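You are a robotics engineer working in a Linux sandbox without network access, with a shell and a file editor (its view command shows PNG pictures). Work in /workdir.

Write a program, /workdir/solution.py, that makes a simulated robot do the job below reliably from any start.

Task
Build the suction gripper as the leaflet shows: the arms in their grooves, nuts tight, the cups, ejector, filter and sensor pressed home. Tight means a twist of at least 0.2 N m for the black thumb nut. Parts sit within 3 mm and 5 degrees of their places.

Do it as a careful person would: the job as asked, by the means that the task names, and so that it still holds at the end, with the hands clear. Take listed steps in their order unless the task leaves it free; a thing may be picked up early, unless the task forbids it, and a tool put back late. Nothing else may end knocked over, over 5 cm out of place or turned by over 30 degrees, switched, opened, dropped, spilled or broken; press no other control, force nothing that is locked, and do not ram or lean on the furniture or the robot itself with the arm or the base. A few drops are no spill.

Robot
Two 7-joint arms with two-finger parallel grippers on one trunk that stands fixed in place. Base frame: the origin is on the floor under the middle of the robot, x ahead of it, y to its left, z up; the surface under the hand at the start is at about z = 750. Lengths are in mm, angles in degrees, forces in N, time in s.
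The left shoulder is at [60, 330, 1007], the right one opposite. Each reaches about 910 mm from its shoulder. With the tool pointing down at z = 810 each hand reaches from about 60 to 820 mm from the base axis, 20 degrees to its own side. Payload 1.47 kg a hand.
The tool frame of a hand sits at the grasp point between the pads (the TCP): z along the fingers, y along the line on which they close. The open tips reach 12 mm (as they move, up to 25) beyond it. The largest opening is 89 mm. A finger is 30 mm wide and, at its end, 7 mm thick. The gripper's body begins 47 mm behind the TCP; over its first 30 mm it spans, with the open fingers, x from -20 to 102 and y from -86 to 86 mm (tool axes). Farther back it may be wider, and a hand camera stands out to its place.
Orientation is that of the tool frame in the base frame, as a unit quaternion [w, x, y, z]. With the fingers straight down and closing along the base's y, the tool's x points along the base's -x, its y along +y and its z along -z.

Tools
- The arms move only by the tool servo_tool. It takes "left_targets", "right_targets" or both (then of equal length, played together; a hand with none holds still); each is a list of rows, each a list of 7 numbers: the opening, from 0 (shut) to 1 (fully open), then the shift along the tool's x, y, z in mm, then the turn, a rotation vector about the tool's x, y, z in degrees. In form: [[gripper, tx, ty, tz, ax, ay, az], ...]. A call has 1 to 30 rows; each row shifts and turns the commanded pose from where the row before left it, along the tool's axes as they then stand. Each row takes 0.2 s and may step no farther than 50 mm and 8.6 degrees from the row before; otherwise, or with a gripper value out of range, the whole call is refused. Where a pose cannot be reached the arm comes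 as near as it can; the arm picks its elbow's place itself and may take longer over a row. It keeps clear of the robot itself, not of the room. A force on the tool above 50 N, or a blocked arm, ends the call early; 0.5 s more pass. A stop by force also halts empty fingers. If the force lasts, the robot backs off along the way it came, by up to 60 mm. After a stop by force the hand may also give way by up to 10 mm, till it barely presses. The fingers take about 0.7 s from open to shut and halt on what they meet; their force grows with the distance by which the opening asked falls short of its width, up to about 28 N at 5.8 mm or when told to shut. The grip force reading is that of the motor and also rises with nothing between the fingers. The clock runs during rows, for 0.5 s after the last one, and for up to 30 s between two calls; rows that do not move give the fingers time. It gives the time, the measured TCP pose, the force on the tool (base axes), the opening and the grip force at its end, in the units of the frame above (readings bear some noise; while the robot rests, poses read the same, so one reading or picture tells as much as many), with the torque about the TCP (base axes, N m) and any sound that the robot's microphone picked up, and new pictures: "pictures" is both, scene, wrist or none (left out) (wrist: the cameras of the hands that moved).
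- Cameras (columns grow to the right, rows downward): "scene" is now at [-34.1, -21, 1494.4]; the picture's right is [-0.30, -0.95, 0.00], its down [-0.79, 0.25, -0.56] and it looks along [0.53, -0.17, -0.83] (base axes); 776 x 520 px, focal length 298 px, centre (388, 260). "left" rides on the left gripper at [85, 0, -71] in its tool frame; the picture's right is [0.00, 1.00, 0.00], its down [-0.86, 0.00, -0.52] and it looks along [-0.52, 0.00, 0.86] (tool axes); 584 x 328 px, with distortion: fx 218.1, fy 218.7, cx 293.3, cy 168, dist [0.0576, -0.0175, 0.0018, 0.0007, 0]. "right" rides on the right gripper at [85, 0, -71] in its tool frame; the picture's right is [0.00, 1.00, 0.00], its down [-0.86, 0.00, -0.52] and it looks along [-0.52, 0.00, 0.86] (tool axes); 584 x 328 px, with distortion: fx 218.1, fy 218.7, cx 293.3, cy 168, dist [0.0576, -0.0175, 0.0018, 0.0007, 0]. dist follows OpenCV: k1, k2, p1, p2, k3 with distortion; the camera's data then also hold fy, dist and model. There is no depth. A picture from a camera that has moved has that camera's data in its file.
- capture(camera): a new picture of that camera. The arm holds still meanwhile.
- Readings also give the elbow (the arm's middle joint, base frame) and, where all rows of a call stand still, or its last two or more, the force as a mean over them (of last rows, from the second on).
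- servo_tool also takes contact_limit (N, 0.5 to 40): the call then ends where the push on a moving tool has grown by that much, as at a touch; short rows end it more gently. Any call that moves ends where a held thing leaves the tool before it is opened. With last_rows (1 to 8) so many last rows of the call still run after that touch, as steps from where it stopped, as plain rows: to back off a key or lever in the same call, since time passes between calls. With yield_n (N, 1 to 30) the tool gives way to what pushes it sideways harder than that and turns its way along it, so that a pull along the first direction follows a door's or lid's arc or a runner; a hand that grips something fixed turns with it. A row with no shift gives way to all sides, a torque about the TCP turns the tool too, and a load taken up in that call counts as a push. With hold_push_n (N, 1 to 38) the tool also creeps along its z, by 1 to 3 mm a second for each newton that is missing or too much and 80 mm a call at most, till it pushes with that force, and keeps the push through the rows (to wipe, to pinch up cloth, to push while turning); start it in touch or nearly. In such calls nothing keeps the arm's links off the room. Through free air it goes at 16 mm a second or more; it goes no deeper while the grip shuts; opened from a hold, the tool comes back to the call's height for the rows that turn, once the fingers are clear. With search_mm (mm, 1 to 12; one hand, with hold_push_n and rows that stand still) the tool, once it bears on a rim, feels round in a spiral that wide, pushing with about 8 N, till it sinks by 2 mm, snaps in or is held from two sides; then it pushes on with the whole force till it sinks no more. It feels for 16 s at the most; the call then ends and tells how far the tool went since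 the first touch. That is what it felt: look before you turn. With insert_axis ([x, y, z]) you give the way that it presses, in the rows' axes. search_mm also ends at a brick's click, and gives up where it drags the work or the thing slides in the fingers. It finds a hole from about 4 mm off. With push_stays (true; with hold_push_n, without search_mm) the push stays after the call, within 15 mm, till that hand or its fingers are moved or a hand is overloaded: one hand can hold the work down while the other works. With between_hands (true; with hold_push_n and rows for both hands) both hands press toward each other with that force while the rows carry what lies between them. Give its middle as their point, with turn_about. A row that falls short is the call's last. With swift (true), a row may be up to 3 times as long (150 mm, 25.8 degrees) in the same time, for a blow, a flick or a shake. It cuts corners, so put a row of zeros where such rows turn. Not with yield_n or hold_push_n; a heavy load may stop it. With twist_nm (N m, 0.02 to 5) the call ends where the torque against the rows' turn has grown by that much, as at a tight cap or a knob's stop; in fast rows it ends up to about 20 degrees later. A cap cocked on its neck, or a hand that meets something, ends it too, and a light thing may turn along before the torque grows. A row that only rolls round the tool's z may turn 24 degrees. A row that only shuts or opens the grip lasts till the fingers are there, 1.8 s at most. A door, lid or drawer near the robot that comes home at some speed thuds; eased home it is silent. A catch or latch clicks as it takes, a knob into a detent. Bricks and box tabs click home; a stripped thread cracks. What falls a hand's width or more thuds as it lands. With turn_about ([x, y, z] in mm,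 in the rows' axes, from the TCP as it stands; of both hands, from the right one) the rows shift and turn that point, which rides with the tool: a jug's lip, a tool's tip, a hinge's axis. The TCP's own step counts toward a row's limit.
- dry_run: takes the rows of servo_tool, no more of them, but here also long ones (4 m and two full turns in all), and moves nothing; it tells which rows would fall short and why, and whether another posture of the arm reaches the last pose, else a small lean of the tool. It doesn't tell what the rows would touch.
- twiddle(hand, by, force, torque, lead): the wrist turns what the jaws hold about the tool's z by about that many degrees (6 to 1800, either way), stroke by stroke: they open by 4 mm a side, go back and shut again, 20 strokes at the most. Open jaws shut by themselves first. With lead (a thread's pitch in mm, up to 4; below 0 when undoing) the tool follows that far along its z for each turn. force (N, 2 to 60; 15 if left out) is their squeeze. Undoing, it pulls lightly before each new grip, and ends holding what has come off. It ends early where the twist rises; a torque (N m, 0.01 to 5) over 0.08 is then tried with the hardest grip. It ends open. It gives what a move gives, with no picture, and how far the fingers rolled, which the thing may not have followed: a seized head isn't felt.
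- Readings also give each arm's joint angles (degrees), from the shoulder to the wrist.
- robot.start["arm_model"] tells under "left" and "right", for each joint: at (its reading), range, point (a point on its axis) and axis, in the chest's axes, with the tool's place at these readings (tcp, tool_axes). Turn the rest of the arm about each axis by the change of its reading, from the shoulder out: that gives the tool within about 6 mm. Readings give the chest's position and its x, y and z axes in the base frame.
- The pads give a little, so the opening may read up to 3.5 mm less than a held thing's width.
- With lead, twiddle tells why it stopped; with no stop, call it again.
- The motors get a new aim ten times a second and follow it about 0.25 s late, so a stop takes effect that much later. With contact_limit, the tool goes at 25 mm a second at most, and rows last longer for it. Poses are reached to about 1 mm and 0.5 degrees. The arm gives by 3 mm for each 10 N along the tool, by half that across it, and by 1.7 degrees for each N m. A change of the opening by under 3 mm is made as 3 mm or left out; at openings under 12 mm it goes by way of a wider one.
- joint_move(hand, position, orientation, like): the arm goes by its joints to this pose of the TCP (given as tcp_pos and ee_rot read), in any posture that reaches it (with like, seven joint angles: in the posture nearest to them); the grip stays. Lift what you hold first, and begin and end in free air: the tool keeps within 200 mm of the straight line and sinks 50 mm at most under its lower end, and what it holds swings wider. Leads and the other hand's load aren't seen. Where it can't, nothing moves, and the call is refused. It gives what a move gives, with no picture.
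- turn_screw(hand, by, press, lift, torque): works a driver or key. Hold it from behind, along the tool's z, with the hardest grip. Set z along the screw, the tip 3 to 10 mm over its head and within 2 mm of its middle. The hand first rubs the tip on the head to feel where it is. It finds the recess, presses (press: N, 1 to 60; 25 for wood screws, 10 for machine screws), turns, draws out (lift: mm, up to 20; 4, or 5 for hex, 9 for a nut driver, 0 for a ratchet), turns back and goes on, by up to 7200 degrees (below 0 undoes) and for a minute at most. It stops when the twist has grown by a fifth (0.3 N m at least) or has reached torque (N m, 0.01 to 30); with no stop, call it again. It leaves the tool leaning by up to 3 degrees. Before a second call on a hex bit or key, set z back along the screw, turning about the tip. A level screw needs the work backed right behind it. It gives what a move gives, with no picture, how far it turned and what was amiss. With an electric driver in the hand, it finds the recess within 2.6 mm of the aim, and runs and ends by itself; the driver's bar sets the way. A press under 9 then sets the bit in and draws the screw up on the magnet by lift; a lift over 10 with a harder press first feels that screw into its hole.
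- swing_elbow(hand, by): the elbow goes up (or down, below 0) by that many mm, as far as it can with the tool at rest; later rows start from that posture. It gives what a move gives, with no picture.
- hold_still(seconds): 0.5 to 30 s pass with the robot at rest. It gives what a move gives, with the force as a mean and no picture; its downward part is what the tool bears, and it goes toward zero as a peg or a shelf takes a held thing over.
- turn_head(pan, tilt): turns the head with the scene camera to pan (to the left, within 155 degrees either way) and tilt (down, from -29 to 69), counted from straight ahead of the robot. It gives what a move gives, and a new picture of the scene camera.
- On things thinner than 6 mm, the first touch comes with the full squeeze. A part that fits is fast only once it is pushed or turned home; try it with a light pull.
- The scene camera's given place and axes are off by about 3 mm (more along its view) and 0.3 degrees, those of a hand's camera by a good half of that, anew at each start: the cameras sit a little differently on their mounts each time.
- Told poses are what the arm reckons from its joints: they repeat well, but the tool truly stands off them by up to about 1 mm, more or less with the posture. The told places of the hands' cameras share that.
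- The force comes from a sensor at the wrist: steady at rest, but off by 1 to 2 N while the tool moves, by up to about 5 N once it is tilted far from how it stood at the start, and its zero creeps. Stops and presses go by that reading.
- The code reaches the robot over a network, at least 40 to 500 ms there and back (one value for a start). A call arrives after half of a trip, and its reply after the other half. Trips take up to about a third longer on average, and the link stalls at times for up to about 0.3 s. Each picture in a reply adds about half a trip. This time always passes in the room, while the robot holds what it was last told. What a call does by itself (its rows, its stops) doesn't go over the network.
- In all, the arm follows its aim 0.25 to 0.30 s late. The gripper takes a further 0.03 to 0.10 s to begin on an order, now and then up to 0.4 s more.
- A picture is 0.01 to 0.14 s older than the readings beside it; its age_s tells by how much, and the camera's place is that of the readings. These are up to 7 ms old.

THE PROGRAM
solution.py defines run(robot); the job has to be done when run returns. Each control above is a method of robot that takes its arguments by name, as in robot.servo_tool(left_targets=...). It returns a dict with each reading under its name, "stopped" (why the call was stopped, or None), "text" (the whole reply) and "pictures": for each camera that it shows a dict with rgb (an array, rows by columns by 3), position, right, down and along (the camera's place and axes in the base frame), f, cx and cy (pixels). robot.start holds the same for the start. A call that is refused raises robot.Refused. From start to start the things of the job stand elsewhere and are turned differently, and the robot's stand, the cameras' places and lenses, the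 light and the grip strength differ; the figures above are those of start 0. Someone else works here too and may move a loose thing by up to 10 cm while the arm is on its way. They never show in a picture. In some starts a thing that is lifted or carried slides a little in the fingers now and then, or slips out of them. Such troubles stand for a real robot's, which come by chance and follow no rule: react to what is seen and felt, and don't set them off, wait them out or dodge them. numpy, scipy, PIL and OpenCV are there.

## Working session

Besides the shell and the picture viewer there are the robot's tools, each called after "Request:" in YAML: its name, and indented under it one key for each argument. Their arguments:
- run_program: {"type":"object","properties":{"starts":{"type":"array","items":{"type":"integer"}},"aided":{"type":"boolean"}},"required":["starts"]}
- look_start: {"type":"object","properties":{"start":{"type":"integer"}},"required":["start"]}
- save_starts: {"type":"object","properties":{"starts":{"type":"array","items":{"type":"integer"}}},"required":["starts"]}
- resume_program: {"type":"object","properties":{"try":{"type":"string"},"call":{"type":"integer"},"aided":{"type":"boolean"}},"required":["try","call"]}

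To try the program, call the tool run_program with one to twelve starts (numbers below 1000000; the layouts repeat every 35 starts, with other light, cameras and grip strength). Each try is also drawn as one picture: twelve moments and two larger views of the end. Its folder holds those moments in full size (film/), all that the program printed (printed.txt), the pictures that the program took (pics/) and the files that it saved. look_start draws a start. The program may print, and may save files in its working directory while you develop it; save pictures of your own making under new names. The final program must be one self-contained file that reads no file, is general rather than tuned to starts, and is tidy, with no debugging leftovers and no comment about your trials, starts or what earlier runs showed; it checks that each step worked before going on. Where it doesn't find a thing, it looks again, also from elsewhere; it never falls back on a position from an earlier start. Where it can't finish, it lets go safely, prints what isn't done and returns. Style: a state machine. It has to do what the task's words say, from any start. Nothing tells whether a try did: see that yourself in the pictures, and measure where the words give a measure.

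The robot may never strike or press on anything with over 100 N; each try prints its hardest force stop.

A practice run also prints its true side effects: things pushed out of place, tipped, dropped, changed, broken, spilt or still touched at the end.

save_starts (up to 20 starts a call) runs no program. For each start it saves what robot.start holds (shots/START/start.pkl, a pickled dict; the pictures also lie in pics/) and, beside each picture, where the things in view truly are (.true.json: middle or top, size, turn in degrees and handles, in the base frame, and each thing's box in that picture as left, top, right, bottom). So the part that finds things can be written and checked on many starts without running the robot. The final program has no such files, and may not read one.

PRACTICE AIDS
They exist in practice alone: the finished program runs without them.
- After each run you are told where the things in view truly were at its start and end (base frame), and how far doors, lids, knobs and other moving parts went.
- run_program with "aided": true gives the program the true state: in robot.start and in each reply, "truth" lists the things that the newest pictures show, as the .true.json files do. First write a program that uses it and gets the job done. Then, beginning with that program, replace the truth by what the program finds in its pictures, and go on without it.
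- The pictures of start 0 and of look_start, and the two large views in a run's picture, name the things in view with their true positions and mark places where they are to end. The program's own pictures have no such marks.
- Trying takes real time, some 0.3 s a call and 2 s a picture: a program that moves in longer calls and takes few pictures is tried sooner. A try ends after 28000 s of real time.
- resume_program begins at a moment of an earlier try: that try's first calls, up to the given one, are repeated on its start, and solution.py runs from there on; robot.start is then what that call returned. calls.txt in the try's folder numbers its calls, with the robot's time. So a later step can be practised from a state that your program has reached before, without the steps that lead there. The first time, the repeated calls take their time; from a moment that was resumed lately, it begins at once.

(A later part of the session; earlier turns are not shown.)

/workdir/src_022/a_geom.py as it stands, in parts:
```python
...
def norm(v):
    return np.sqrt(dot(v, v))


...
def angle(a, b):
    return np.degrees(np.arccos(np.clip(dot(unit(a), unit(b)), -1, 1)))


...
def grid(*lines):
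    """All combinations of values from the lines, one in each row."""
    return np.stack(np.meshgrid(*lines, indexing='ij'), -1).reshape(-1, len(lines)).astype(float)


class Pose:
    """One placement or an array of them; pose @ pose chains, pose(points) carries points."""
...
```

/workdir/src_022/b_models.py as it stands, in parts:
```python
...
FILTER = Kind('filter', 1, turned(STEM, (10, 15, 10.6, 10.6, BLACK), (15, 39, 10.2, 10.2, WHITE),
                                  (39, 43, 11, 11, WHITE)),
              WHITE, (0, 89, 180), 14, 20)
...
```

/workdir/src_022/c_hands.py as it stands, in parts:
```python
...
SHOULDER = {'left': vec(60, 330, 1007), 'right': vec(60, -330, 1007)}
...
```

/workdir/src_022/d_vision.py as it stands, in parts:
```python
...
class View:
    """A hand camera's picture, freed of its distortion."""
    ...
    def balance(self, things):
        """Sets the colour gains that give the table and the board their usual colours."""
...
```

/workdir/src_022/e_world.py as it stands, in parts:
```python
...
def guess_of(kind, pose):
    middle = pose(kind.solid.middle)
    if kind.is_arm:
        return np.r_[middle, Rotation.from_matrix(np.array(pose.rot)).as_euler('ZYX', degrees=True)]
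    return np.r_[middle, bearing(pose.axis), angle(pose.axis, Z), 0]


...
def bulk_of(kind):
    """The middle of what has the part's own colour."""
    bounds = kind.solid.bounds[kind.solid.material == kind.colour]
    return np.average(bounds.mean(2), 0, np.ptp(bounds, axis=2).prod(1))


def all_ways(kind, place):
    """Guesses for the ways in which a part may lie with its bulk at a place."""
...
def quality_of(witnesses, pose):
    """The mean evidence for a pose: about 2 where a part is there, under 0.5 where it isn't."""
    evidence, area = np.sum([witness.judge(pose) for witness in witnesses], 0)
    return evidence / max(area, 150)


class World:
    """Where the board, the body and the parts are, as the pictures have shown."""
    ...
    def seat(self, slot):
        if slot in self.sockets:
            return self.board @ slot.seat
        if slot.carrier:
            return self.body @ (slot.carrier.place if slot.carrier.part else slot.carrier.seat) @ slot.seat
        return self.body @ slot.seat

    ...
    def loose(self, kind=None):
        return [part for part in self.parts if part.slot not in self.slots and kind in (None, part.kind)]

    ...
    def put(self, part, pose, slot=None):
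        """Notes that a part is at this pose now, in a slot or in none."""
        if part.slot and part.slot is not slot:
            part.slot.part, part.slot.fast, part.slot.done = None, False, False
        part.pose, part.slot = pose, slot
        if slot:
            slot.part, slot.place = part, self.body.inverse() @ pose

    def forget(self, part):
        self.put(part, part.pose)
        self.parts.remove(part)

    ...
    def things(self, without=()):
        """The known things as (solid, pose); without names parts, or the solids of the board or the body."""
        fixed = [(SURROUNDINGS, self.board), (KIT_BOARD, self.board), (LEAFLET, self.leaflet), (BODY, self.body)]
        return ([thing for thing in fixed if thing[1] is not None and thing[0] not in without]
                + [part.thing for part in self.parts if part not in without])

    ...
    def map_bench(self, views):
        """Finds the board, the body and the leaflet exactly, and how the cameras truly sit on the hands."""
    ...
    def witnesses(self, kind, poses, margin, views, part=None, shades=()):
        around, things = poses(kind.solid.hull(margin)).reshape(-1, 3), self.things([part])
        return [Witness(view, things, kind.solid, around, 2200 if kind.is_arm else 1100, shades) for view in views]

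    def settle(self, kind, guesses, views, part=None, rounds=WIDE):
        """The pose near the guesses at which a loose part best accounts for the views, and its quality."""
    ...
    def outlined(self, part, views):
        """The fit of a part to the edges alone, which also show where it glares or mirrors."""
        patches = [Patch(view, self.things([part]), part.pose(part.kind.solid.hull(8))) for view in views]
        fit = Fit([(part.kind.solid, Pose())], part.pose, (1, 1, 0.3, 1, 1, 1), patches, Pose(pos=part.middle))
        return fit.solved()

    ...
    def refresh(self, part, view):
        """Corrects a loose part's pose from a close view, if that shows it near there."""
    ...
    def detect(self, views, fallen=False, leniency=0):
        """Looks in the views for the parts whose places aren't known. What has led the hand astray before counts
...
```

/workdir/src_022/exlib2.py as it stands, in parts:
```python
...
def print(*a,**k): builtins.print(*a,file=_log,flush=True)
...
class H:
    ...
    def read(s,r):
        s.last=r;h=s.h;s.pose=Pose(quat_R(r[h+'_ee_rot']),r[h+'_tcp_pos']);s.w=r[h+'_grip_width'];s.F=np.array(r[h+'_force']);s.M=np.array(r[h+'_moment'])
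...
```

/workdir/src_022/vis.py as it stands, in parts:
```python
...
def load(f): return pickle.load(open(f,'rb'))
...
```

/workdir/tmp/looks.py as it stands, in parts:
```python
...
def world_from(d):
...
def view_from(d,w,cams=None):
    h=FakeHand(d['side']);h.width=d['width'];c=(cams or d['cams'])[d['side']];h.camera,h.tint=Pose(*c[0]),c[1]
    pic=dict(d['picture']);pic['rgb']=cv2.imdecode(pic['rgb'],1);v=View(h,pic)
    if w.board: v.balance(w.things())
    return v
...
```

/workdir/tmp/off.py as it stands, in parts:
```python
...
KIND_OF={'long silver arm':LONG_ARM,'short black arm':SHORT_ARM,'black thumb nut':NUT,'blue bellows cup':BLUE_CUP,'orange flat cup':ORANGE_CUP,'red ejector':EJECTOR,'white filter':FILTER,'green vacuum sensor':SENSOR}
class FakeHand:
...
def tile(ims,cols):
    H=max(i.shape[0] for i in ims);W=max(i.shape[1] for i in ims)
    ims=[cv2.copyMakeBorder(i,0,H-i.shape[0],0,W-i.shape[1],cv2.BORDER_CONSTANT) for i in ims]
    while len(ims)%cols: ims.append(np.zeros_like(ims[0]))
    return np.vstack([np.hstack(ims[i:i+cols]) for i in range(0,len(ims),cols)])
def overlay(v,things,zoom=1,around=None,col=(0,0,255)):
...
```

View /workdir/tmp/o.png

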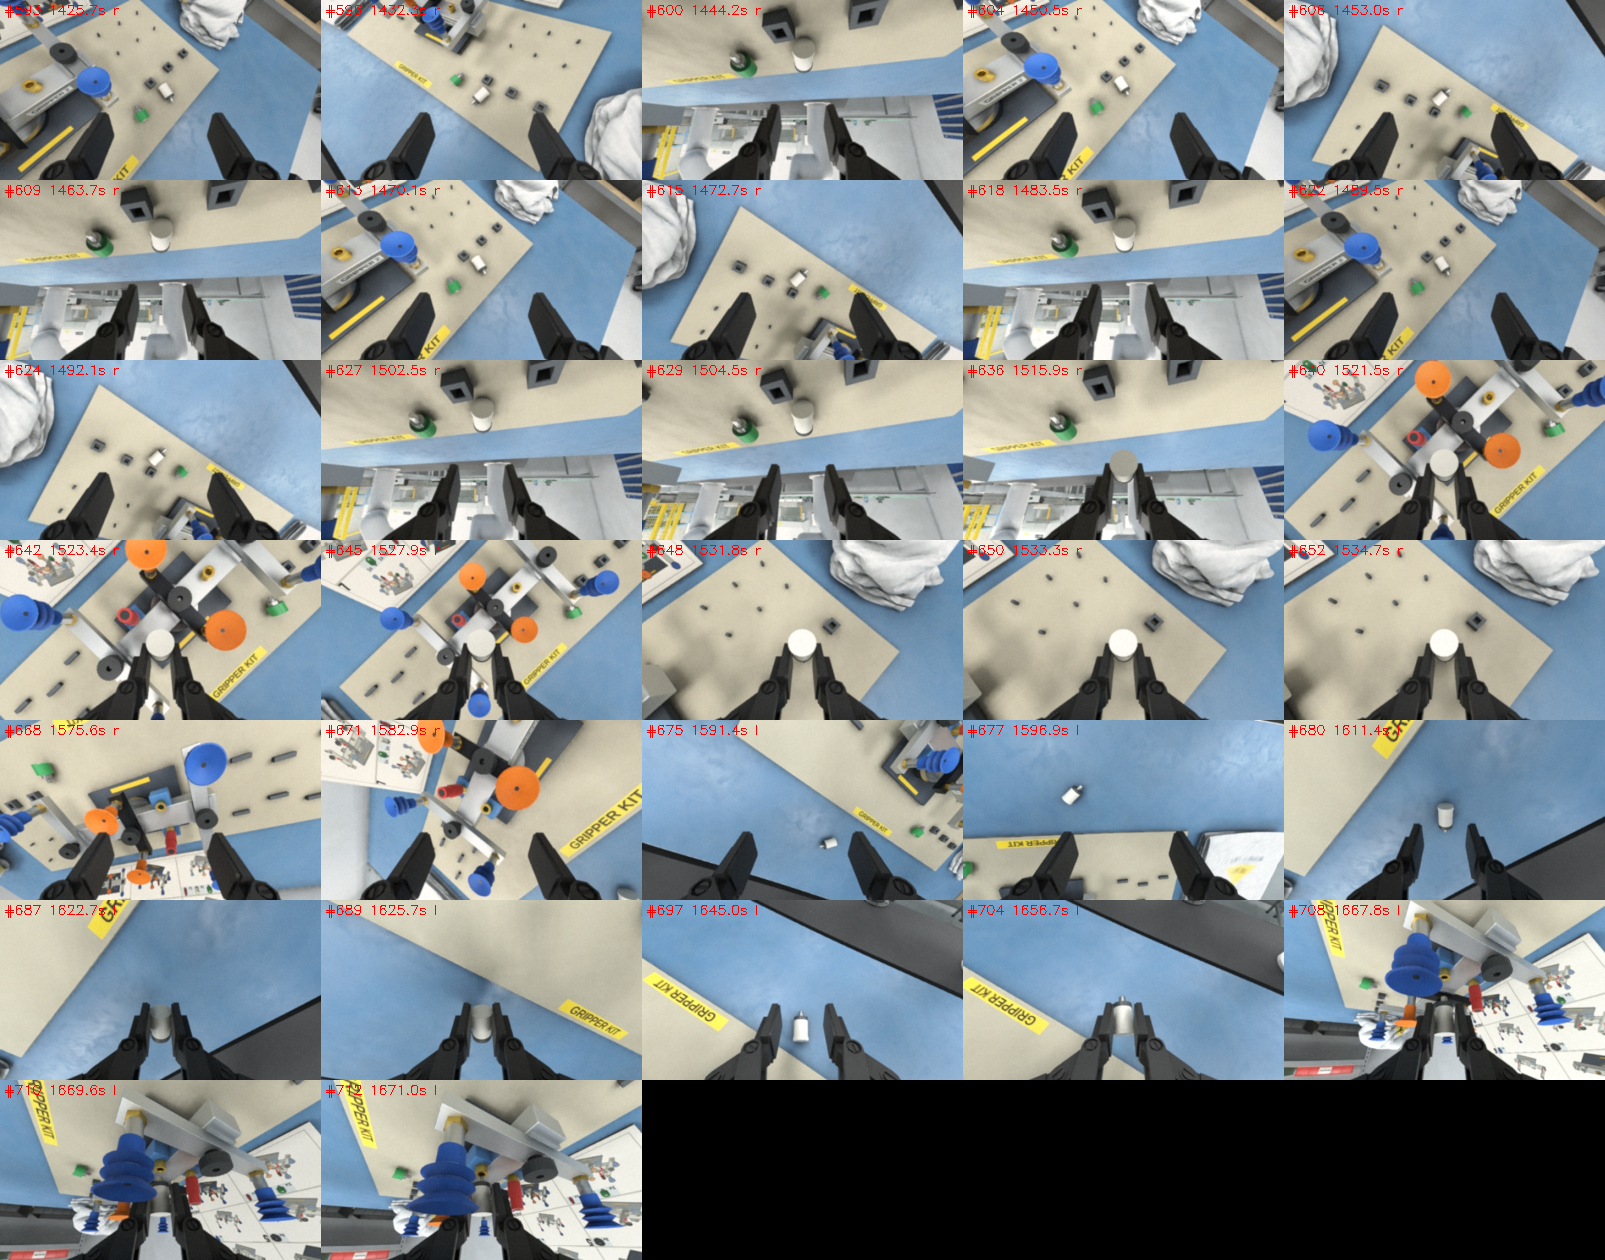

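```bash
cd /workdir; sed -n 1,60p tmp/t21.py; ls tmp/*.py | tr '\n' ' '; sed -n 1,50p tmp/show.py
```

```text
# detection on the survey looks of stored runs, against truth
exec(open('/workdir/tmp/off.py').read());exec(open('/workdir/tmp/looks.py').read())
import collections
C=collections.Counter();t0=time.time()
for f in sorted(glob.glob('runs/%s/looks.pkl'%sys.argv[1])):
    run=f.split('/')[1];L=load(run);S=[d for d in L if d['state']=='survey'];first=L[len(S)]
    w=world_from(first);w.parts=[];V=[view_from(d,w,first['cams']) for d in S]
    T={}
    for d in S:
        for t in d['truth'] or []:
            if t['name'] in KIND_OF and 'centre' in t and not any(norm(vec(*c)-t['centre'])<8 for n,c in T if n==t['name']): T[t['name'],tuple(t['centre'])]=t
    t1=time.time();w.detect(V);out=[]
    for t in T.values():
        k=KIND_OF[t['name']];P=[p for p in w.parts if p.kind is k and norm(p.middle-t['centre'])<22]
        if not P: out.append('MISS %s %s tilt %s'%(k.name,t['centre'],t['tilt']));C['miss']+=1;continue
        p=P[0];e=p.middle-t['centre'];p.seen=1
        if norm(e)>6 or abs(angle(p.pose.axis,Z)-t['tilt'])>20: out.append('off %s %s tilt %s est %.0f'%(k.name,e.round(),t['tilt'],angle(p.pose.axis,Z)));C['off']+=1
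        else: C['good']+=1
    for p in w.parts:
        if not hasattr(p,'seen'): out.append('PHANTOM %s %s'%(p.kind.name,p.middle.round()));C['phantom']+=1
    print(run,len(T),'%.0fs'%(time.time()-t1),'; '.join(out),flush=True)
print(C,time.time()-t0)
tmp/a_geom_old.py tmp/all.py tmp/build.py tmp/close.py tmp/crop.py tmp/dimfit.py tmp/e.py tmp/ends.py tmp/ev.py tmp/ex1.py tmp/ex2.py tmp/ex3.py tmp/ex4.py tmp/ex5.py tmp/ex6.py tmp/ex7.py tmp/grid.py tmp/gt.py tmp/held.py tmp/learn.py tmp/looks.py tmp/mats.py tmp/mock.py tmp/mock_exp.py tmp/mont.py tmp/mounts.py tmp/off.py tmp/plan.py tmp/rec.py tmp/seq.py tmp/shots.py tmp/show.py tmp/solution_022.py tmp/sub.py tmp/surv.py tmp/t.py tmp/t1.py tmp/t10.py tmp/t11.py tmp/t12.py tmp/t13.py tmp/t14.py tmp/t15.py tmp/t16.py tmp/t17.py tmp/t18.py tmp/t19.py tmp/t2.py tmp/t20.py tmp/t21.py tmp/t22.py tmp/t23.py tmp/t24.py tmp/t25.py tmp/t26.py tmp/t27.py tmp/t28.py tmp/t29.py tmp/t3.py tmp/t30.py tmp/t31.py tmp/t32.py tmp/t33.py tmp/t34.py tmp/t35.py tmp/t36.py tmp/t37.py tmp/t38.py tmp/t39.py tmp/t4.py tmp/t40.py tmp/t41.py tmp/t42.py tmp/t43.py tmp/t44.py tmp/t5.py tmp/t6.py tmp/t7.py tmp/t8.py tmp/t9.py tmp/tab.py tmp/z_exp_015.py exec(open('/workdir/tmp/off.py').read());exec(open('/workdir/tmp/looks.py').read())
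eval('show(%s)'%sys.argv[1])
```

```bash
cd /workdir; cat tmp/off.py tmp/looks.py; grep -l "refresh" tmp/t*.py; grep -h "refresh" runs/0{17,18,19,20}_start*/log.txt | grep False | cut -c1-200
```

```text
# offline helpers: exec(open('tmp/off.py').read())
import sys,pickle,glob,time,os
sys.path.insert(0,'/workdir/tmp');import build
exec(compile(build.source(build.ALL),'/workdir/tmp/all.py','exec'));open('/workdir/tmp/all.py','w').write(build.source(build.ALL))
np.set_printoptions(precision=2,suppress=True,linewidth=180)
BODIES=pickle.load(open('/workdir/tmp/bodies.pkl','rb'));TRUTH0=pickle.load(open('/workdir/tmp/truth0.pkl','rb'))
NAMES='OTHER TABLE BOARD SILVER STEEL BRASS BLACK PLATE BLOCK BLUE ORANGE RED GREEN WHITE YELLOW FINGER PAPER CLOTH HOLE GREY'.split()
KIND_OF={'long silver arm':LONG_ARM,'short black arm':SHORT_ARM,'black thumb nut':NUT,'blue bellows cup':BLUE_CUP,'orange flat cup':ORANGE_CUP,'red ejector':EJECTOR,'white filter':FILTER,'green vacuum sensor':SENSOR}
class FakeHand:
    def __init__(s,side): s.side=side;s.camera=CAMERA_MOUNT;s.width=88.8;s.tint=np.zeros(3)
def load_shots(f):
    H={h:FakeHand(h) for h in SHOULDER};out=[]
    for s in pickle.load(open(f,'rb')):
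        h=H[s['side']];h.width=s['width'];v=View(h,s['picture']);v.tag=s['tag'];v.truth=s['truth'];out.append(v)
    return int(f.split('start')[1].split('/')[0].split('_')[0]),H,out
def tile(ims,cols):
    H=max(i.shape[0] for i in ims);W=max(i.shape[1] for i in ims)
    ims=[cv2.copyMakeBorder(i,0,H-i.shape[0],0,W-i.shape[1],cv2.BORDER_CONSTANT) for i in ims]
    while len(ims)%cols: ims.append(np.zeros_like(ims[0]))
    return np.vstack([np.hstack(ims[i:i+cols]) for i in range(0,len(ims),cols)])
def overlay(v,things,zoom=1,around=None,col=(0,0,255)):
    im=cv2.resize(np.ascontiguousarray(v.rgb[...,::-1]),None,fx=zoom,fy=zoom,interpolation=cv2.INTER_CUBIC);P=Patch(v,things)
    for s,p in things:
        pts,_=s.edges(p.inverse()(v.camera.pos));uv,d=v.project(p(pts));ok=v.frames(uv)&(d>5)
        ok&=cv2.dilate(np.minimum(P.depth,1e4),np.ones((2,2)))[np.clip(uv[:,1].round().astype(int),0,327),np.clip(uv[:,0].round().astype(int),0,583)]>d-2
        for a in uv[ok]: cv2.circle(im,tuple(np.round(((a+.5)*zoom-.5)*4).astype(int)),2,col,-1,cv2.LINE_AA,2)
    if around is not None:
        uv,_=v.project(around);lo=np.clip(uv.min(0),0,v.size-2).astype(int)*zoom;hi=np.clip(uv.max(0),2,v.size).astype(int)*zoom;im=im[lo[1]:hi[1],lo[0]:hi[0]]
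    return im
def load_world(f,which='gt'):
    s,H,V=load_shots(f);d=pickle.load(open(f.replace('shots',which),'rb'));W=World()
    W.board,W.body,W.leaflet=Pose(*d['board']),Pose(*d['body']),Pose(*d['leaflet'])
    for h in H: H[h].camera=Pose(*d['cams'][h])
    W.parts=[Part(KINDS[k],Pose(r,p)) for k,r,p in d['parts']]
    W.lay_out()
    for v in V: v.balance(W.things())
    return s,H,V,W
# exec after off.py: load(run) -> list of dicts; build(d) -> (W, view, part, held)
def load(run):
    out=[];f=open(glob.glob('/workdir/runs/%s/looks.pkl'%run)[0],'rb')
    while True:
        try: out.append(pickle.load(f))
        except EOFError: return out
_laid={}
def world_from(d):
    w=World();sl=w.slots+w.sockets;w.board,w.body,w.leaflet=[d[k] and Pose(*d[k]) for k in('board','body','leaflet')]
    if w.leaflet:
        key=tuple(w.leaflet.pos)
        if key not in _laid: w.lay_out();_laid.clear();_laid[key]=(w.floor,w.bench,w.firm_bench,w.cloths)
        w.floor,w.bench,w.firm_bench,w.cloths=_laid[key];w.folds=[(FOLD,w.board)]
    for k,p,s in d['parts']: w.parts.append(Part(KINDS[k],Pose(*p)));w.put(w.parts[-1],Pose(*p),None if s is None else sl[s])
    for s,f in zip(sl,d['flags']): s.fast,s.done=f
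    return w
def view_from(d,w,cams=None):
    h=FakeHand(d['side']);h.width=d['width'];c=(cams or d['cams'])[d['side']];h.camera,h.tint=Pose(*c[0]),c[1]
    pic=dict(d['picture']);pic['rgb']=cv2.imdecode(pic['rgb'],1);v=View(h,pic)
    if w.board: v.balance(w.things())
    return v
def show(run,numbers,zoom=3,size=45,plain=True,cols=4,out='/workdir/tmp/o.png',at=None):
    L=load(run);ims=[]
    for n in numbers:
        d=L[n];w=world_from(d);v=view_from(d,w)
        c=vec(*at) if at is not None else w.parts[d['part']].middle if d['part'] is not None else None
        around=None if c is None or not size else c+grid(*[(-size,size)]*3)
        if plain: ims.append(overlay(v,[],zoom,around))
        ims.append(overlay(v,w.things([SURROUNDINGS]),zoom,around));cv2.putText(ims[-1],'%d %s'%(n,d['state']),(3,14),0,.5,(0,255,0))
    cv2.imwrite(out,tile(ims,cols))
tmp/t13.py
tmp/t14.py
tmp/t43.py
tmp/t5.py
      refresh filter False est [ 403.9 -386.3  761.3] tilt 89.0 yaw 132.8 | true err [ 9.9 -9.3  0.3] tilt 90 yaw -139.0 (0.1s)
      refresh filter False est [ 396.3 -379.9  772.2] tilt 3.3 yaw 7.3 | true err [ 2.3 -2.9 11.2] tilt 90 yaw -139.0 (0.2s)
      refresh filter False est [ 889.1 -291.1  832. ] tilt 86.7 yaw -20.3 | true err [ 491.1 -291.1   61. ] tilt 180 yaw 108.0 (0.2s)
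      refresh filter False est [236.4 218.9 795.3] tilt 51.9 yaw -109.8 | true err [-161.6  218.9   24.3] tilt 180 yaw 108.0 (0.1s)
      refresh filter False est [ 519.9 -225.4  802.4] tilt 89.2 yaw -2.3 | true err [-31.1  -5.4  21.4] tilt 0 yaw -158.0 (0.2s)
      refresh short arm False est [ 222.  -252.9  822.1] tilt 1.5 yaw 90.6 | true err [-350.  -100.9    7.1] tilt 41 yaw 109.0 (0.5s)
      refresh short arm False est [230.8 -88.4 820.9] tilt 12.5 yaw 81.7 | true err [-341.2   63.6    5.9] tilt 41 yaw 109.0 (0.4s)
      refresh short arm False est [ 303.7 -603.5  861.6] tilt 35.5 yaw 175.3 | true err [-268.3 -451.5   46.6] tilt 41 yaw 109.0 (0.3s)
      refresh short arm False est [ 200.  -285.   804.7] tilt 87.4 yaw 89.4 | true err [-372.  -133.   -10.3] tilt 41 yaw 109.0 (0.3s)
      refresh short arm False est [307.3 435.2 816.9] tilt 90.0 yaw -1.0 | true err [-264.7  587.2    1.9] tilt 41 yaw 109.0 (0.3s)
      refresh short arm False est [ 567.4 -179.7  794. ] tilt 49.1 yaw 138.0 | true err [ -4.6 -27.7 -21. ] tilt 41 yaw 109.0 (0.3s)
      refresh long arm False est [ 320. -150.  773.] tilt 0.0 yaw 0.0 | true err [ 6. 32.  1.] tilt 0 yaw 73.0 (0.3s)
      refresh long arm False est [320.  -50.  772.9] tilt 0.0 yaw 0.0 | true err [ 3.  25.   0.9] tilt 0 yaw -104.0 (0.3s)
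      refresh blue cup False est [ 539.2 -254.9  774.5] tilt 0.0 yaw 0.0 | true err [ 40.2 -53.9   0.5] tilt 0 yaw 97.0 (0.1s)
      refresh blue cup False est [539.8 -12.9 774.2] tilt 0.0 yaw 0.0 | true err [62.8 42.1  3.2] tilt 85 yaw 26.0 (0.1s)
```

```bash
cd /workdir; cat > tmp/clean.py <<'E'
# replay helpers for clean runs (pics + json): exec after off.py
import json
def pics_of(run):
    d='/workdir/runs/'+run;P=[p for p in sorted(glob.glob(d+'/pics/*.png')) if not p.split('/')[-1].startswith('000')]
    C=[int(l.split()[0]) for l in open(d+'/calls.txt') if 'capture' in l]
    return dict(zip(C,P))
def view_of(p,H,w=None,width=88.8):
    pic={k:(np.array(v) if isinstance(v,list) else v) for k,v in json.load(open(p[:-3]+'json')).items()};pic['rgb']=cv2.imread(p)[...,::-1].copy()
    h=H[p.split('_')[-1][:-4]];h.width=width;v=View(h,pic)
    if w is not None and w.board: v.balance(w.things())
    return v
def first_world(run):
    P=pics_of(run);H={h:FakeHand(h) for h in SHOULDER};w=World();V=[view_of(P[c],H) for c in list(P)[:10]]
    assert w.map_bench(V);return P,H,w,V
E
cat > tmp/t45.py <<'E'
exec(open('/workdir/tmp/off.py').read());exec(open('/workdir/tmp/clean.py').read())
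P,H,w,V=first_world('022_start737');w.detect(V)
for p in w.parts: print(p.kind.name,p.middle,guess_of(p.kind,p.pose)[3:])
for s in w.slots[:13]:
    p=w.loose(s.kind)[0];w.put(p,w.seat(s),s)
f=w.loose(FILTER)[0];w.forget(f)
views=[view_of(P[c],H,w) for c in (593,596)]
w.detect(views,True);f=w.loose(FILTER)[0];print('found',f.middle,guess_of(FILTER,f.pose)[3:]);pose0,views0=f.pose,f.views
ims=[]
for c in 600,609,618,627,629:
    v=view_of(P[c],H,w,44);f.pose,f.views=pose0,views0
    bulk=Pose(f.pose.rot,f.pose(bulk_of(FILTER)))
    pose,q=w.settle(FILTER,np.r_[np.tile(guess_of(FILTER,f.pose),(6,1)),all_ways(FILTER,bulk)],[v],f)
    q0=quality_of(w.witnesses(FILTER,f.pose,2,[v],f),f.pose);qs=quality_of(w.witnesses(FILTER,f.pose,2,[v],f,w.SHADES),f.pose)
    around=f.middle+grid(*[(-30,30)]*3)
    ims.append(overlay(v,[f.thing],3,around));sup=w.outlined(f,[v]).support
    r=w.refresh(f,v);ims.append(overlay(v,[f.thing],3,around))
    print(c,'q %.2f at known %.2f shaded %.2f outlined %.2f'%(q,q0,qs,sup),guess_of(FILTER,pose),r,guess_of(FILTER,f.pose),v.gain,'lean',angle(v.tool.axis,-Z))
cv2.imwrite('tmp/o.png',tile(ims,4))
E
python tmp/t45.py
```

```text
blue cup [ 760.72 -334.21  774.38] [19.49  0.08  0.  ]
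blue cup [ 584.54 -421.31  774.39] [0. 0. 0.]
blue cup [ 750.03 -512.18  774.34] [0. 0. 0.]
blue cup [ 592.14 -346.77  773.97] [177.14   0.36   0.  ]
orange cup [ 692.99 -468.17  770.86] [0. 0. 0.]
orange cup [ 600.17 -522.44  770.19] [169.73   0.73   0.  ]
ejector [ 752.26 -389.51  767.37] [87.54 90.    0.  ]
sensor [ 519.48 -304.42  770.36] [165.92  90.54   0.  ]
long arm [621.2  176.66 783.11] [152.26  -0.17  23.9 ]
long arm [632.26   8.23 787.41] [169.11  -4.15   0.  ]
short arm [656.87  88.1  788.67] [0.25 0.   0.  ]
thumb nut [485.78  -5.27 767.16] [177.42   0.36   0.  ]
thumb nut [ 492.91 -106.44  766.64] [0. 0. 0.]
thumb nut [ 433.93 -216.83  760.04] [-164.18    0.51    0.  ]
filter [ 496.14 -377.67  769.25] [-11.23  88.83   0.  ]
found [ 506.85 -378.05  769.22] [-14.61  89.     0.  ]
600 q 0.83 at known -0.64 shaded -0.20 outlined 0.69 [ 497.53 -376.39  771.54  -15.85   69.57    0.  ] False [ 497.67 -374.55  769.41  -19.05   65.61    0.  ] [0.91 0.9  0.91] lean 43.941553909248405
609 q 0.79 at known -0.69 shaded -0.24 outlined 0.64 [ 498.92 -376.88  772.55  -16.12   68.      0.  ] False [ 498.96 -376.57  771.4   -17.23   66.53    0.  ] [0.91 0.91 0.91] lean 43.888815569265375
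618 q 0.47 at known -0.72 shaded -0.27 outlined 0.66 [ 492.28 -377.39  772.43   -8.95   69.02    0.  ] True [ 506.55 -378.53  769.17  -14.86   89.04    0.  ] [0.87 0.87 0.87] lean 43.927681268407575
627 q 0.57 at known -0.62 shaded -0.19 outlined 0.68 [ 498.88 -376.17  772.1   -14.51   67.33    0.  ] True [ 506.73 -378.62  769.08  -14.84   88.88    0.  ] [0.89 0.88 0.88] lean 43.753091614885264
629 q 1.16 at known -0.15 shaded 0.34 outlined 0.73 [ 498.79 -377.76  772.62  -13.63   67.42    0.  ] True [ 496.78 -376.47  770.93  -17.24   69.02    0.  ] [0.88 0.87 0.88] lean 36.54867434084083
```

```bash
cd /workdir; cat tmp/t14.py; ls runs | grep -E '^0(17|18|19|20)' | wc -l; ls runs/*/looks.pkl | wc -l
```

```text
# edge support of detections (each tour) and of refreshes, real against phantom
exec(open('/workdir/tmp/off.py').read());exec(open('/workdir/tmp/looks.py').read())
import collections
R=collections.defaultdict(list)
def real(k,m,truths,r=9): return any(KIND_OF.get(t['name']) is k and 'centre' in t and norm(m-t['centre'])<r for T in truths for t in T or [])
for run in sys.argv[1:]:
    L=load(run);i=0
    while i<len(L):
        d=L[i]
        if d['state']=='approach' and d['part'] is not None:
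            w=world_from(d);v=view_from(d,w);p=w.parts[d['part']]
            if w.refresh(p,v): R['refresh',p.kind.name,real(p.kind,p.middle,[d['truth']])].append(round(w.outlined(p,[v]).support,2))
        if d['state'] in('survey','search'):
            j=i
            while j<len(L) and L[j]['state']==d['state'] and j-i<10: j+=1
            if j<len(L) and L[j]['leaflet'] is not None and j-i>=8:
                e=L[j] if d['state']=='survey' else L[j-1];w=world_from(e);V=[view_from(x,w,e['cams']) for x in L[i:j]]
                if d['state']=='survey': w.parts=[]
                old=list(w.parts)
                for h in (10,) if d['state']=='survey' else (10,45,80): w.detect(V,h)
                for p in w.parts:
                    if p not in old: R['detect',p.kind.name,real(p.kind,p.middle,[x['truth'] for x in L[i:j]])].append(round(w.outlined(p,p.views).support,2))
            i=j-1
        i+=1
pickle.dump(R,open('tmp/t14_%s.pkl'%sys.argv[1],'wb'))
37
74
```

View /workdir/tmp/o.png

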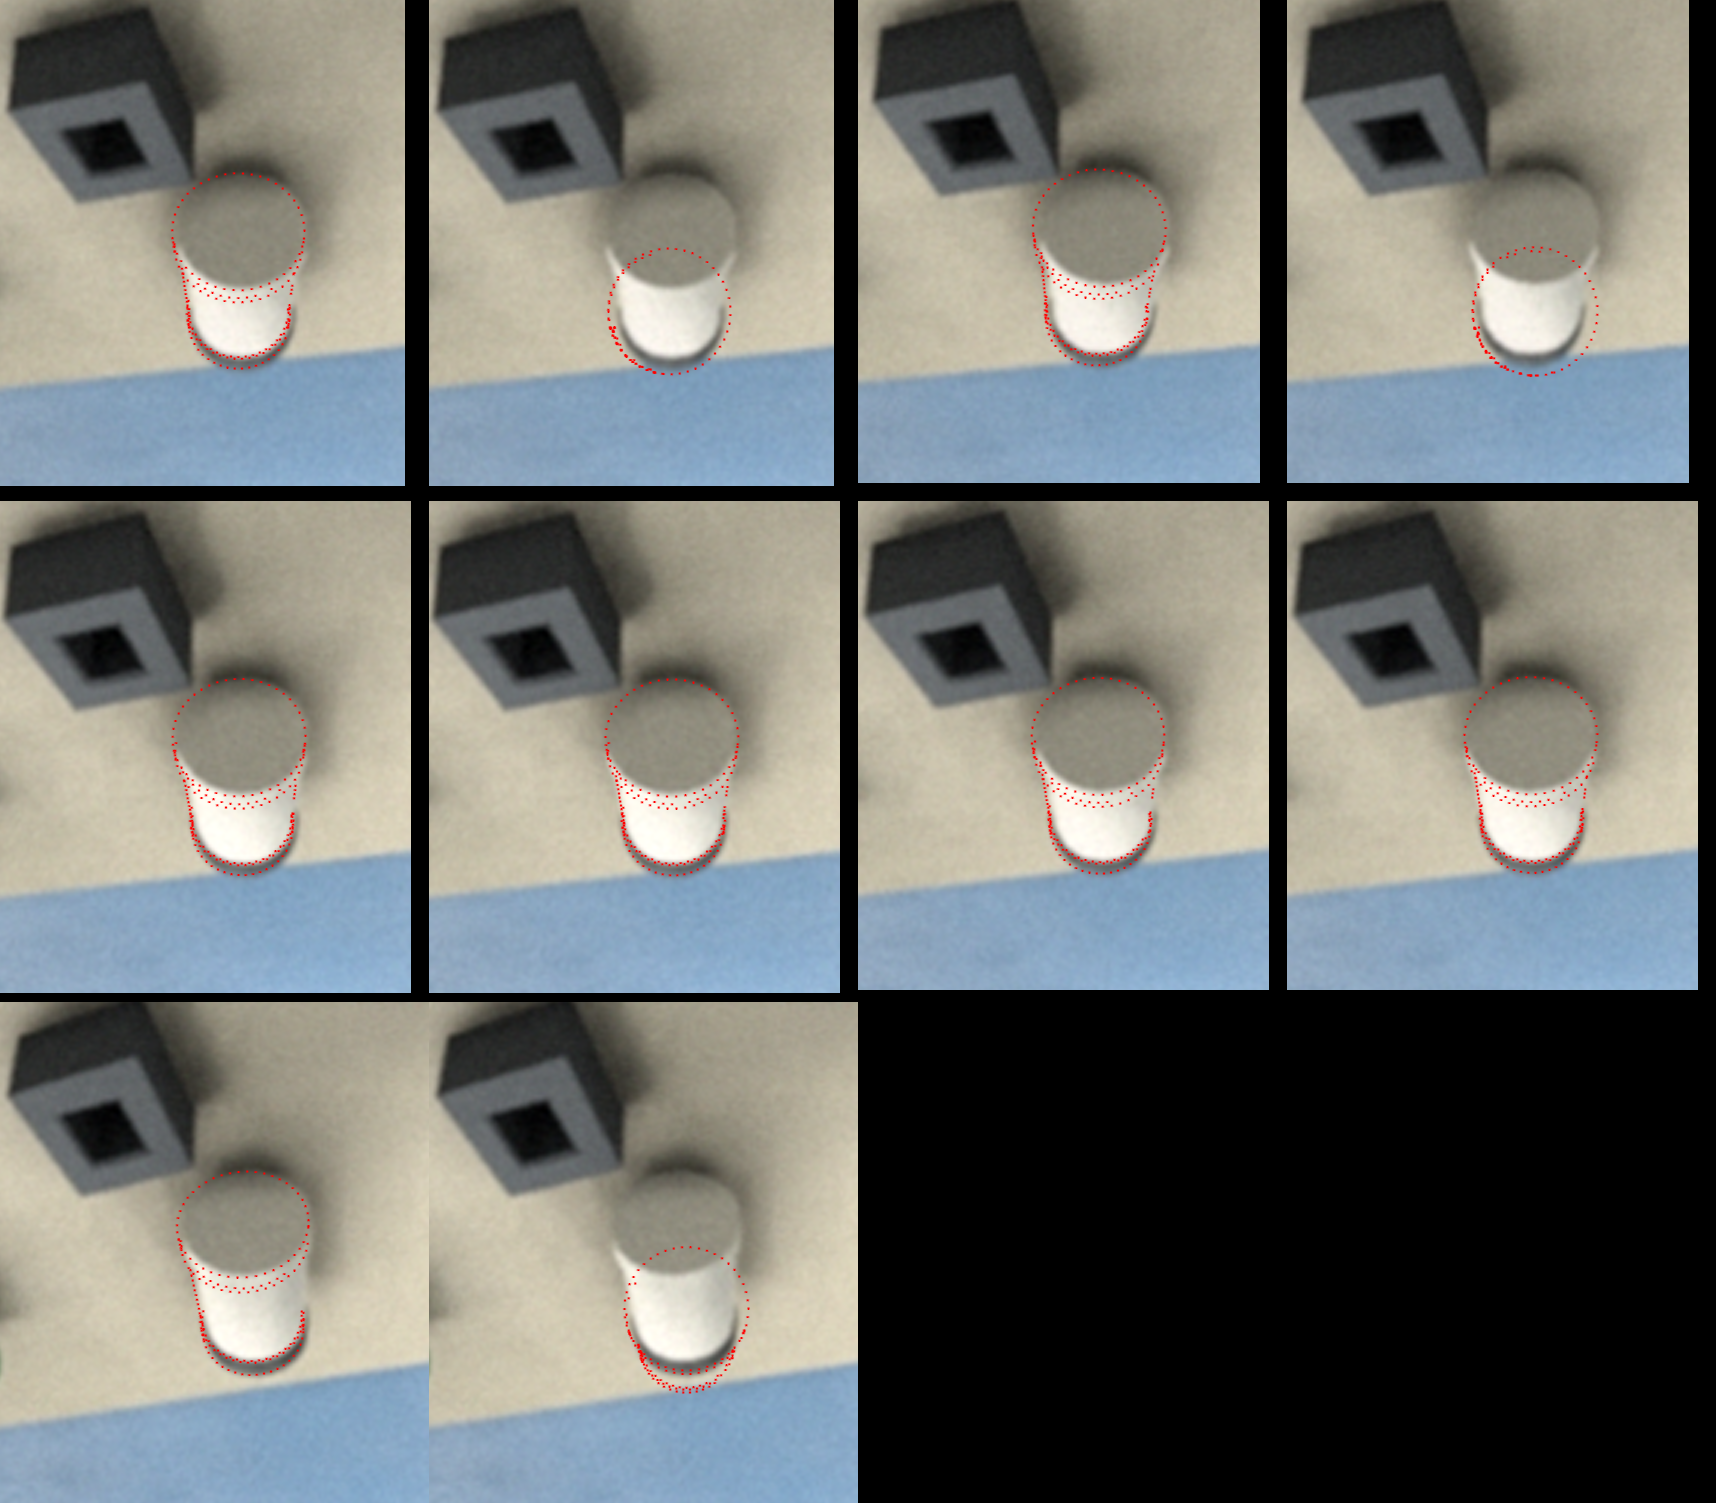

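```bash
cd /workdir; cat > tmp/t46.py <<'E'
# refresh: edge support and error of the known pose (edge-fitted) against those of the colour fit
exec(open('/workdir/tmp/off.py').read());exec(open('/workdir/tmp/looks.py').read())
R=[]
def err(k,pose,T):
    T=[t for t in T or [] if KIND_OF.get(t['name']) is k and 'centre' in t];m=pose(k.solid.middle)
    if not T: return 99,99
    t=min(T,key=lambda t:norm(m-t['centre']));return norm(m-t['centre']),abs(angle(pose.axis,Z)-t['tilt'])
for f in sorted(sum([glob.glob('runs/%s/looks.pkl'%a) for a in sys.argv[2:]],[])):
    run=f.split('/')[1];L=load(run)
    for i,d in enumerate(L):
        if d['state']=='approach' and d['part'] is not None and d['truth']:
            w=world_from(d);v=view_from(d,w);p=w.parts[d['part']];k=p.kind
            b=w.outlined(p,[v]);e0=err(k,b.pose,d['truth'])
            r=w.refresh(p,v);a=w.outlined(p,[v]);R.append((run,i,k.name,bool(r),b.support,a.support,*e0,*err(k,p.pose,d['truth']),b.matches,a.matches,norm(b.pose(k.solid.middle)-p.middle)))
pickle.dump(R,open(sys.argv[1],'wb'))
E
(python tmp/t46.py tmp/r46a.pkl '020_start*' '018_start*[02468]' & python tmp/t46.py tmp/r46b.pkl '019_start*' '018_start*[13579]' '017_start*' & wait) 2>&1 | tail; cat > tmp/t47.py <<'E'
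import pickle,numpy as np
R=pickle.load(open('tmp/r46a.pkl','rb'))+pickle.load(open('tmp/r46b.pkl','rb'));print(len(R))
fmt=lambda r:'%s %3d %-10s %d sup %.2f -> %.2f  err %.1f/%.0f -> %.1f/%.0f  n %d %d apart %.1f'%r
print('known better outlined');[print(fmt(r)) for r in R if r[4]>0.4 and r[4]>r[5]+0.08]
print('refresh bad');[print(fmt(r)) for r in R if r[3] and (r[8]>4 or r[9]>12)]
E
python tmp/t47.py
```

```text
760
known better outlined
018_start40 137 filter     1 sup 0.60 -> 0.35  err 1.5/0 -> 4.9/30  n 88 40 apart 3.5
018_start70  37 long arm   1 sup 0.67 -> 0.52  err 1.2/0 -> 4.0/3  n 208 179 apart 4.8
020_start710  22 long arm   1 sup 0.75 -> 0.49  err 0.7/0 -> 2.0/6  n 267 176 apart 1.7
020_start717 131 ejector    1 sup 0.90 -> 0.81  err 0.7/0 -> 1.1/0  n 130 122 apart 0.9
017_start10  22 long arm   1 sup 0.66 -> 0.29  err 1.2/0 -> 2.7/8  n 238 136 apart 2.4
017_start19  90 blue cup   1 sup 0.94 -> 0.85  err 0.5/1 -> 0.5/0  n 123 113 apart 0.2
017_start21 141 ejector    1 sup 0.72 -> 0.64  err 0.9/0 -> 0.8/0  n 104 92 apart 0.1
017_start25 178 filter     1 sup 0.86 -> 0.66  err 0.3/0 -> 10.0/2  n 124 95 apart 9.7
017_start28  23 long arm   1 sup 0.69 -> 0.52  err 1.1/0 -> 1.9/5  n 247 193 apart 1.1
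018_start15  20 long arm   1 sup 0.74 -> 0.51  err 1.4/0 -> 2.2/5  n 266 187 apart 1.1
018_start49  47 thumb nut  1 sup 0.94 -> 0.39  err 0.7/0 -> 2.9/10  n 102 39 apart 2.2
018_start51  17 long arm   1 sup 0.72 -> 0.42  err 0.9/1 -> 2.2/9  n 258 201 apart 2.1
018_start81  14 long arm   1 sup 0.77 -> 0.56  err 1.6/2 -> 0.9/10  n 264 185 apart 2.3
018_start81  39 thumb nut  1 sup 0.89 -> 0.40  err 1.3/0 -> 3.1/9  n 96 53 apart 2.1
refresh bad
018_start40 137 filter     1 sup 0.60 -> 0.35  err 1.5/0 -> 4.9/30  n 88 40 apart 3.5
018_start70  37 long arm   1 sup 0.67 -> 0.52  err 1.2/0 -> 4.0/3  n 208 179 apart 4.8
018_start70  43 long arm   1 sup 0.18 -> 0.77  err 21.7/0 -> 26.5/92  n 47 154 apart 44.6
018_start70 102 blue cup   1 sup 0.07 -> 0.58  err 22.5/85 -> 6.6/21  n 13 87 apart 24.6
020_start708 118 blue cup   1 sup 0.22 -> 0.47  err 24.1/14 -> 14.9/13  n 40 99 apart 22.5
020_start708 119 blue cup   1 sup 0.39 -> 0.62  err 14.6/13 -> 14.9/16  n 69 122 apart 1.9
020_start708 134 blue cup   1 sup 0.43 -> 0.54  err 4.4/6 -> 8.9/4  n 43 98 apart 4.6
017_start25 178 filter     1 sup 0.86 -> 0.66  err 0.3/0 -> 10.0/2  n 124 95 apart 9.7
017_start31  73 thumb nut  1 sup 0.68 -> 0.76  err 0.9/2 -> 4.3/11  n 46 68 apart 3.7
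017_start33  27 long arm   1 sup 0.19 -> 0.30  err 21.8/0 -> 9.9/17  n 67 118 apart 19.5
017_start67  35 long arm   1 sup 0.40 -> 0.67  err 4.0/4 -> 5.9/3  n 149 263 apart 9.5
017_start67 163 short arm  1 sup 0.09 -> 0.40  err 394.0/46 -> 433.0/49  n 23 67 apart 60.9
018_start93  29 short arm  1 sup 0.72 -> 0.66  err 2.9/2 -> 4.9/3  n 210 202 apart 2.1
```

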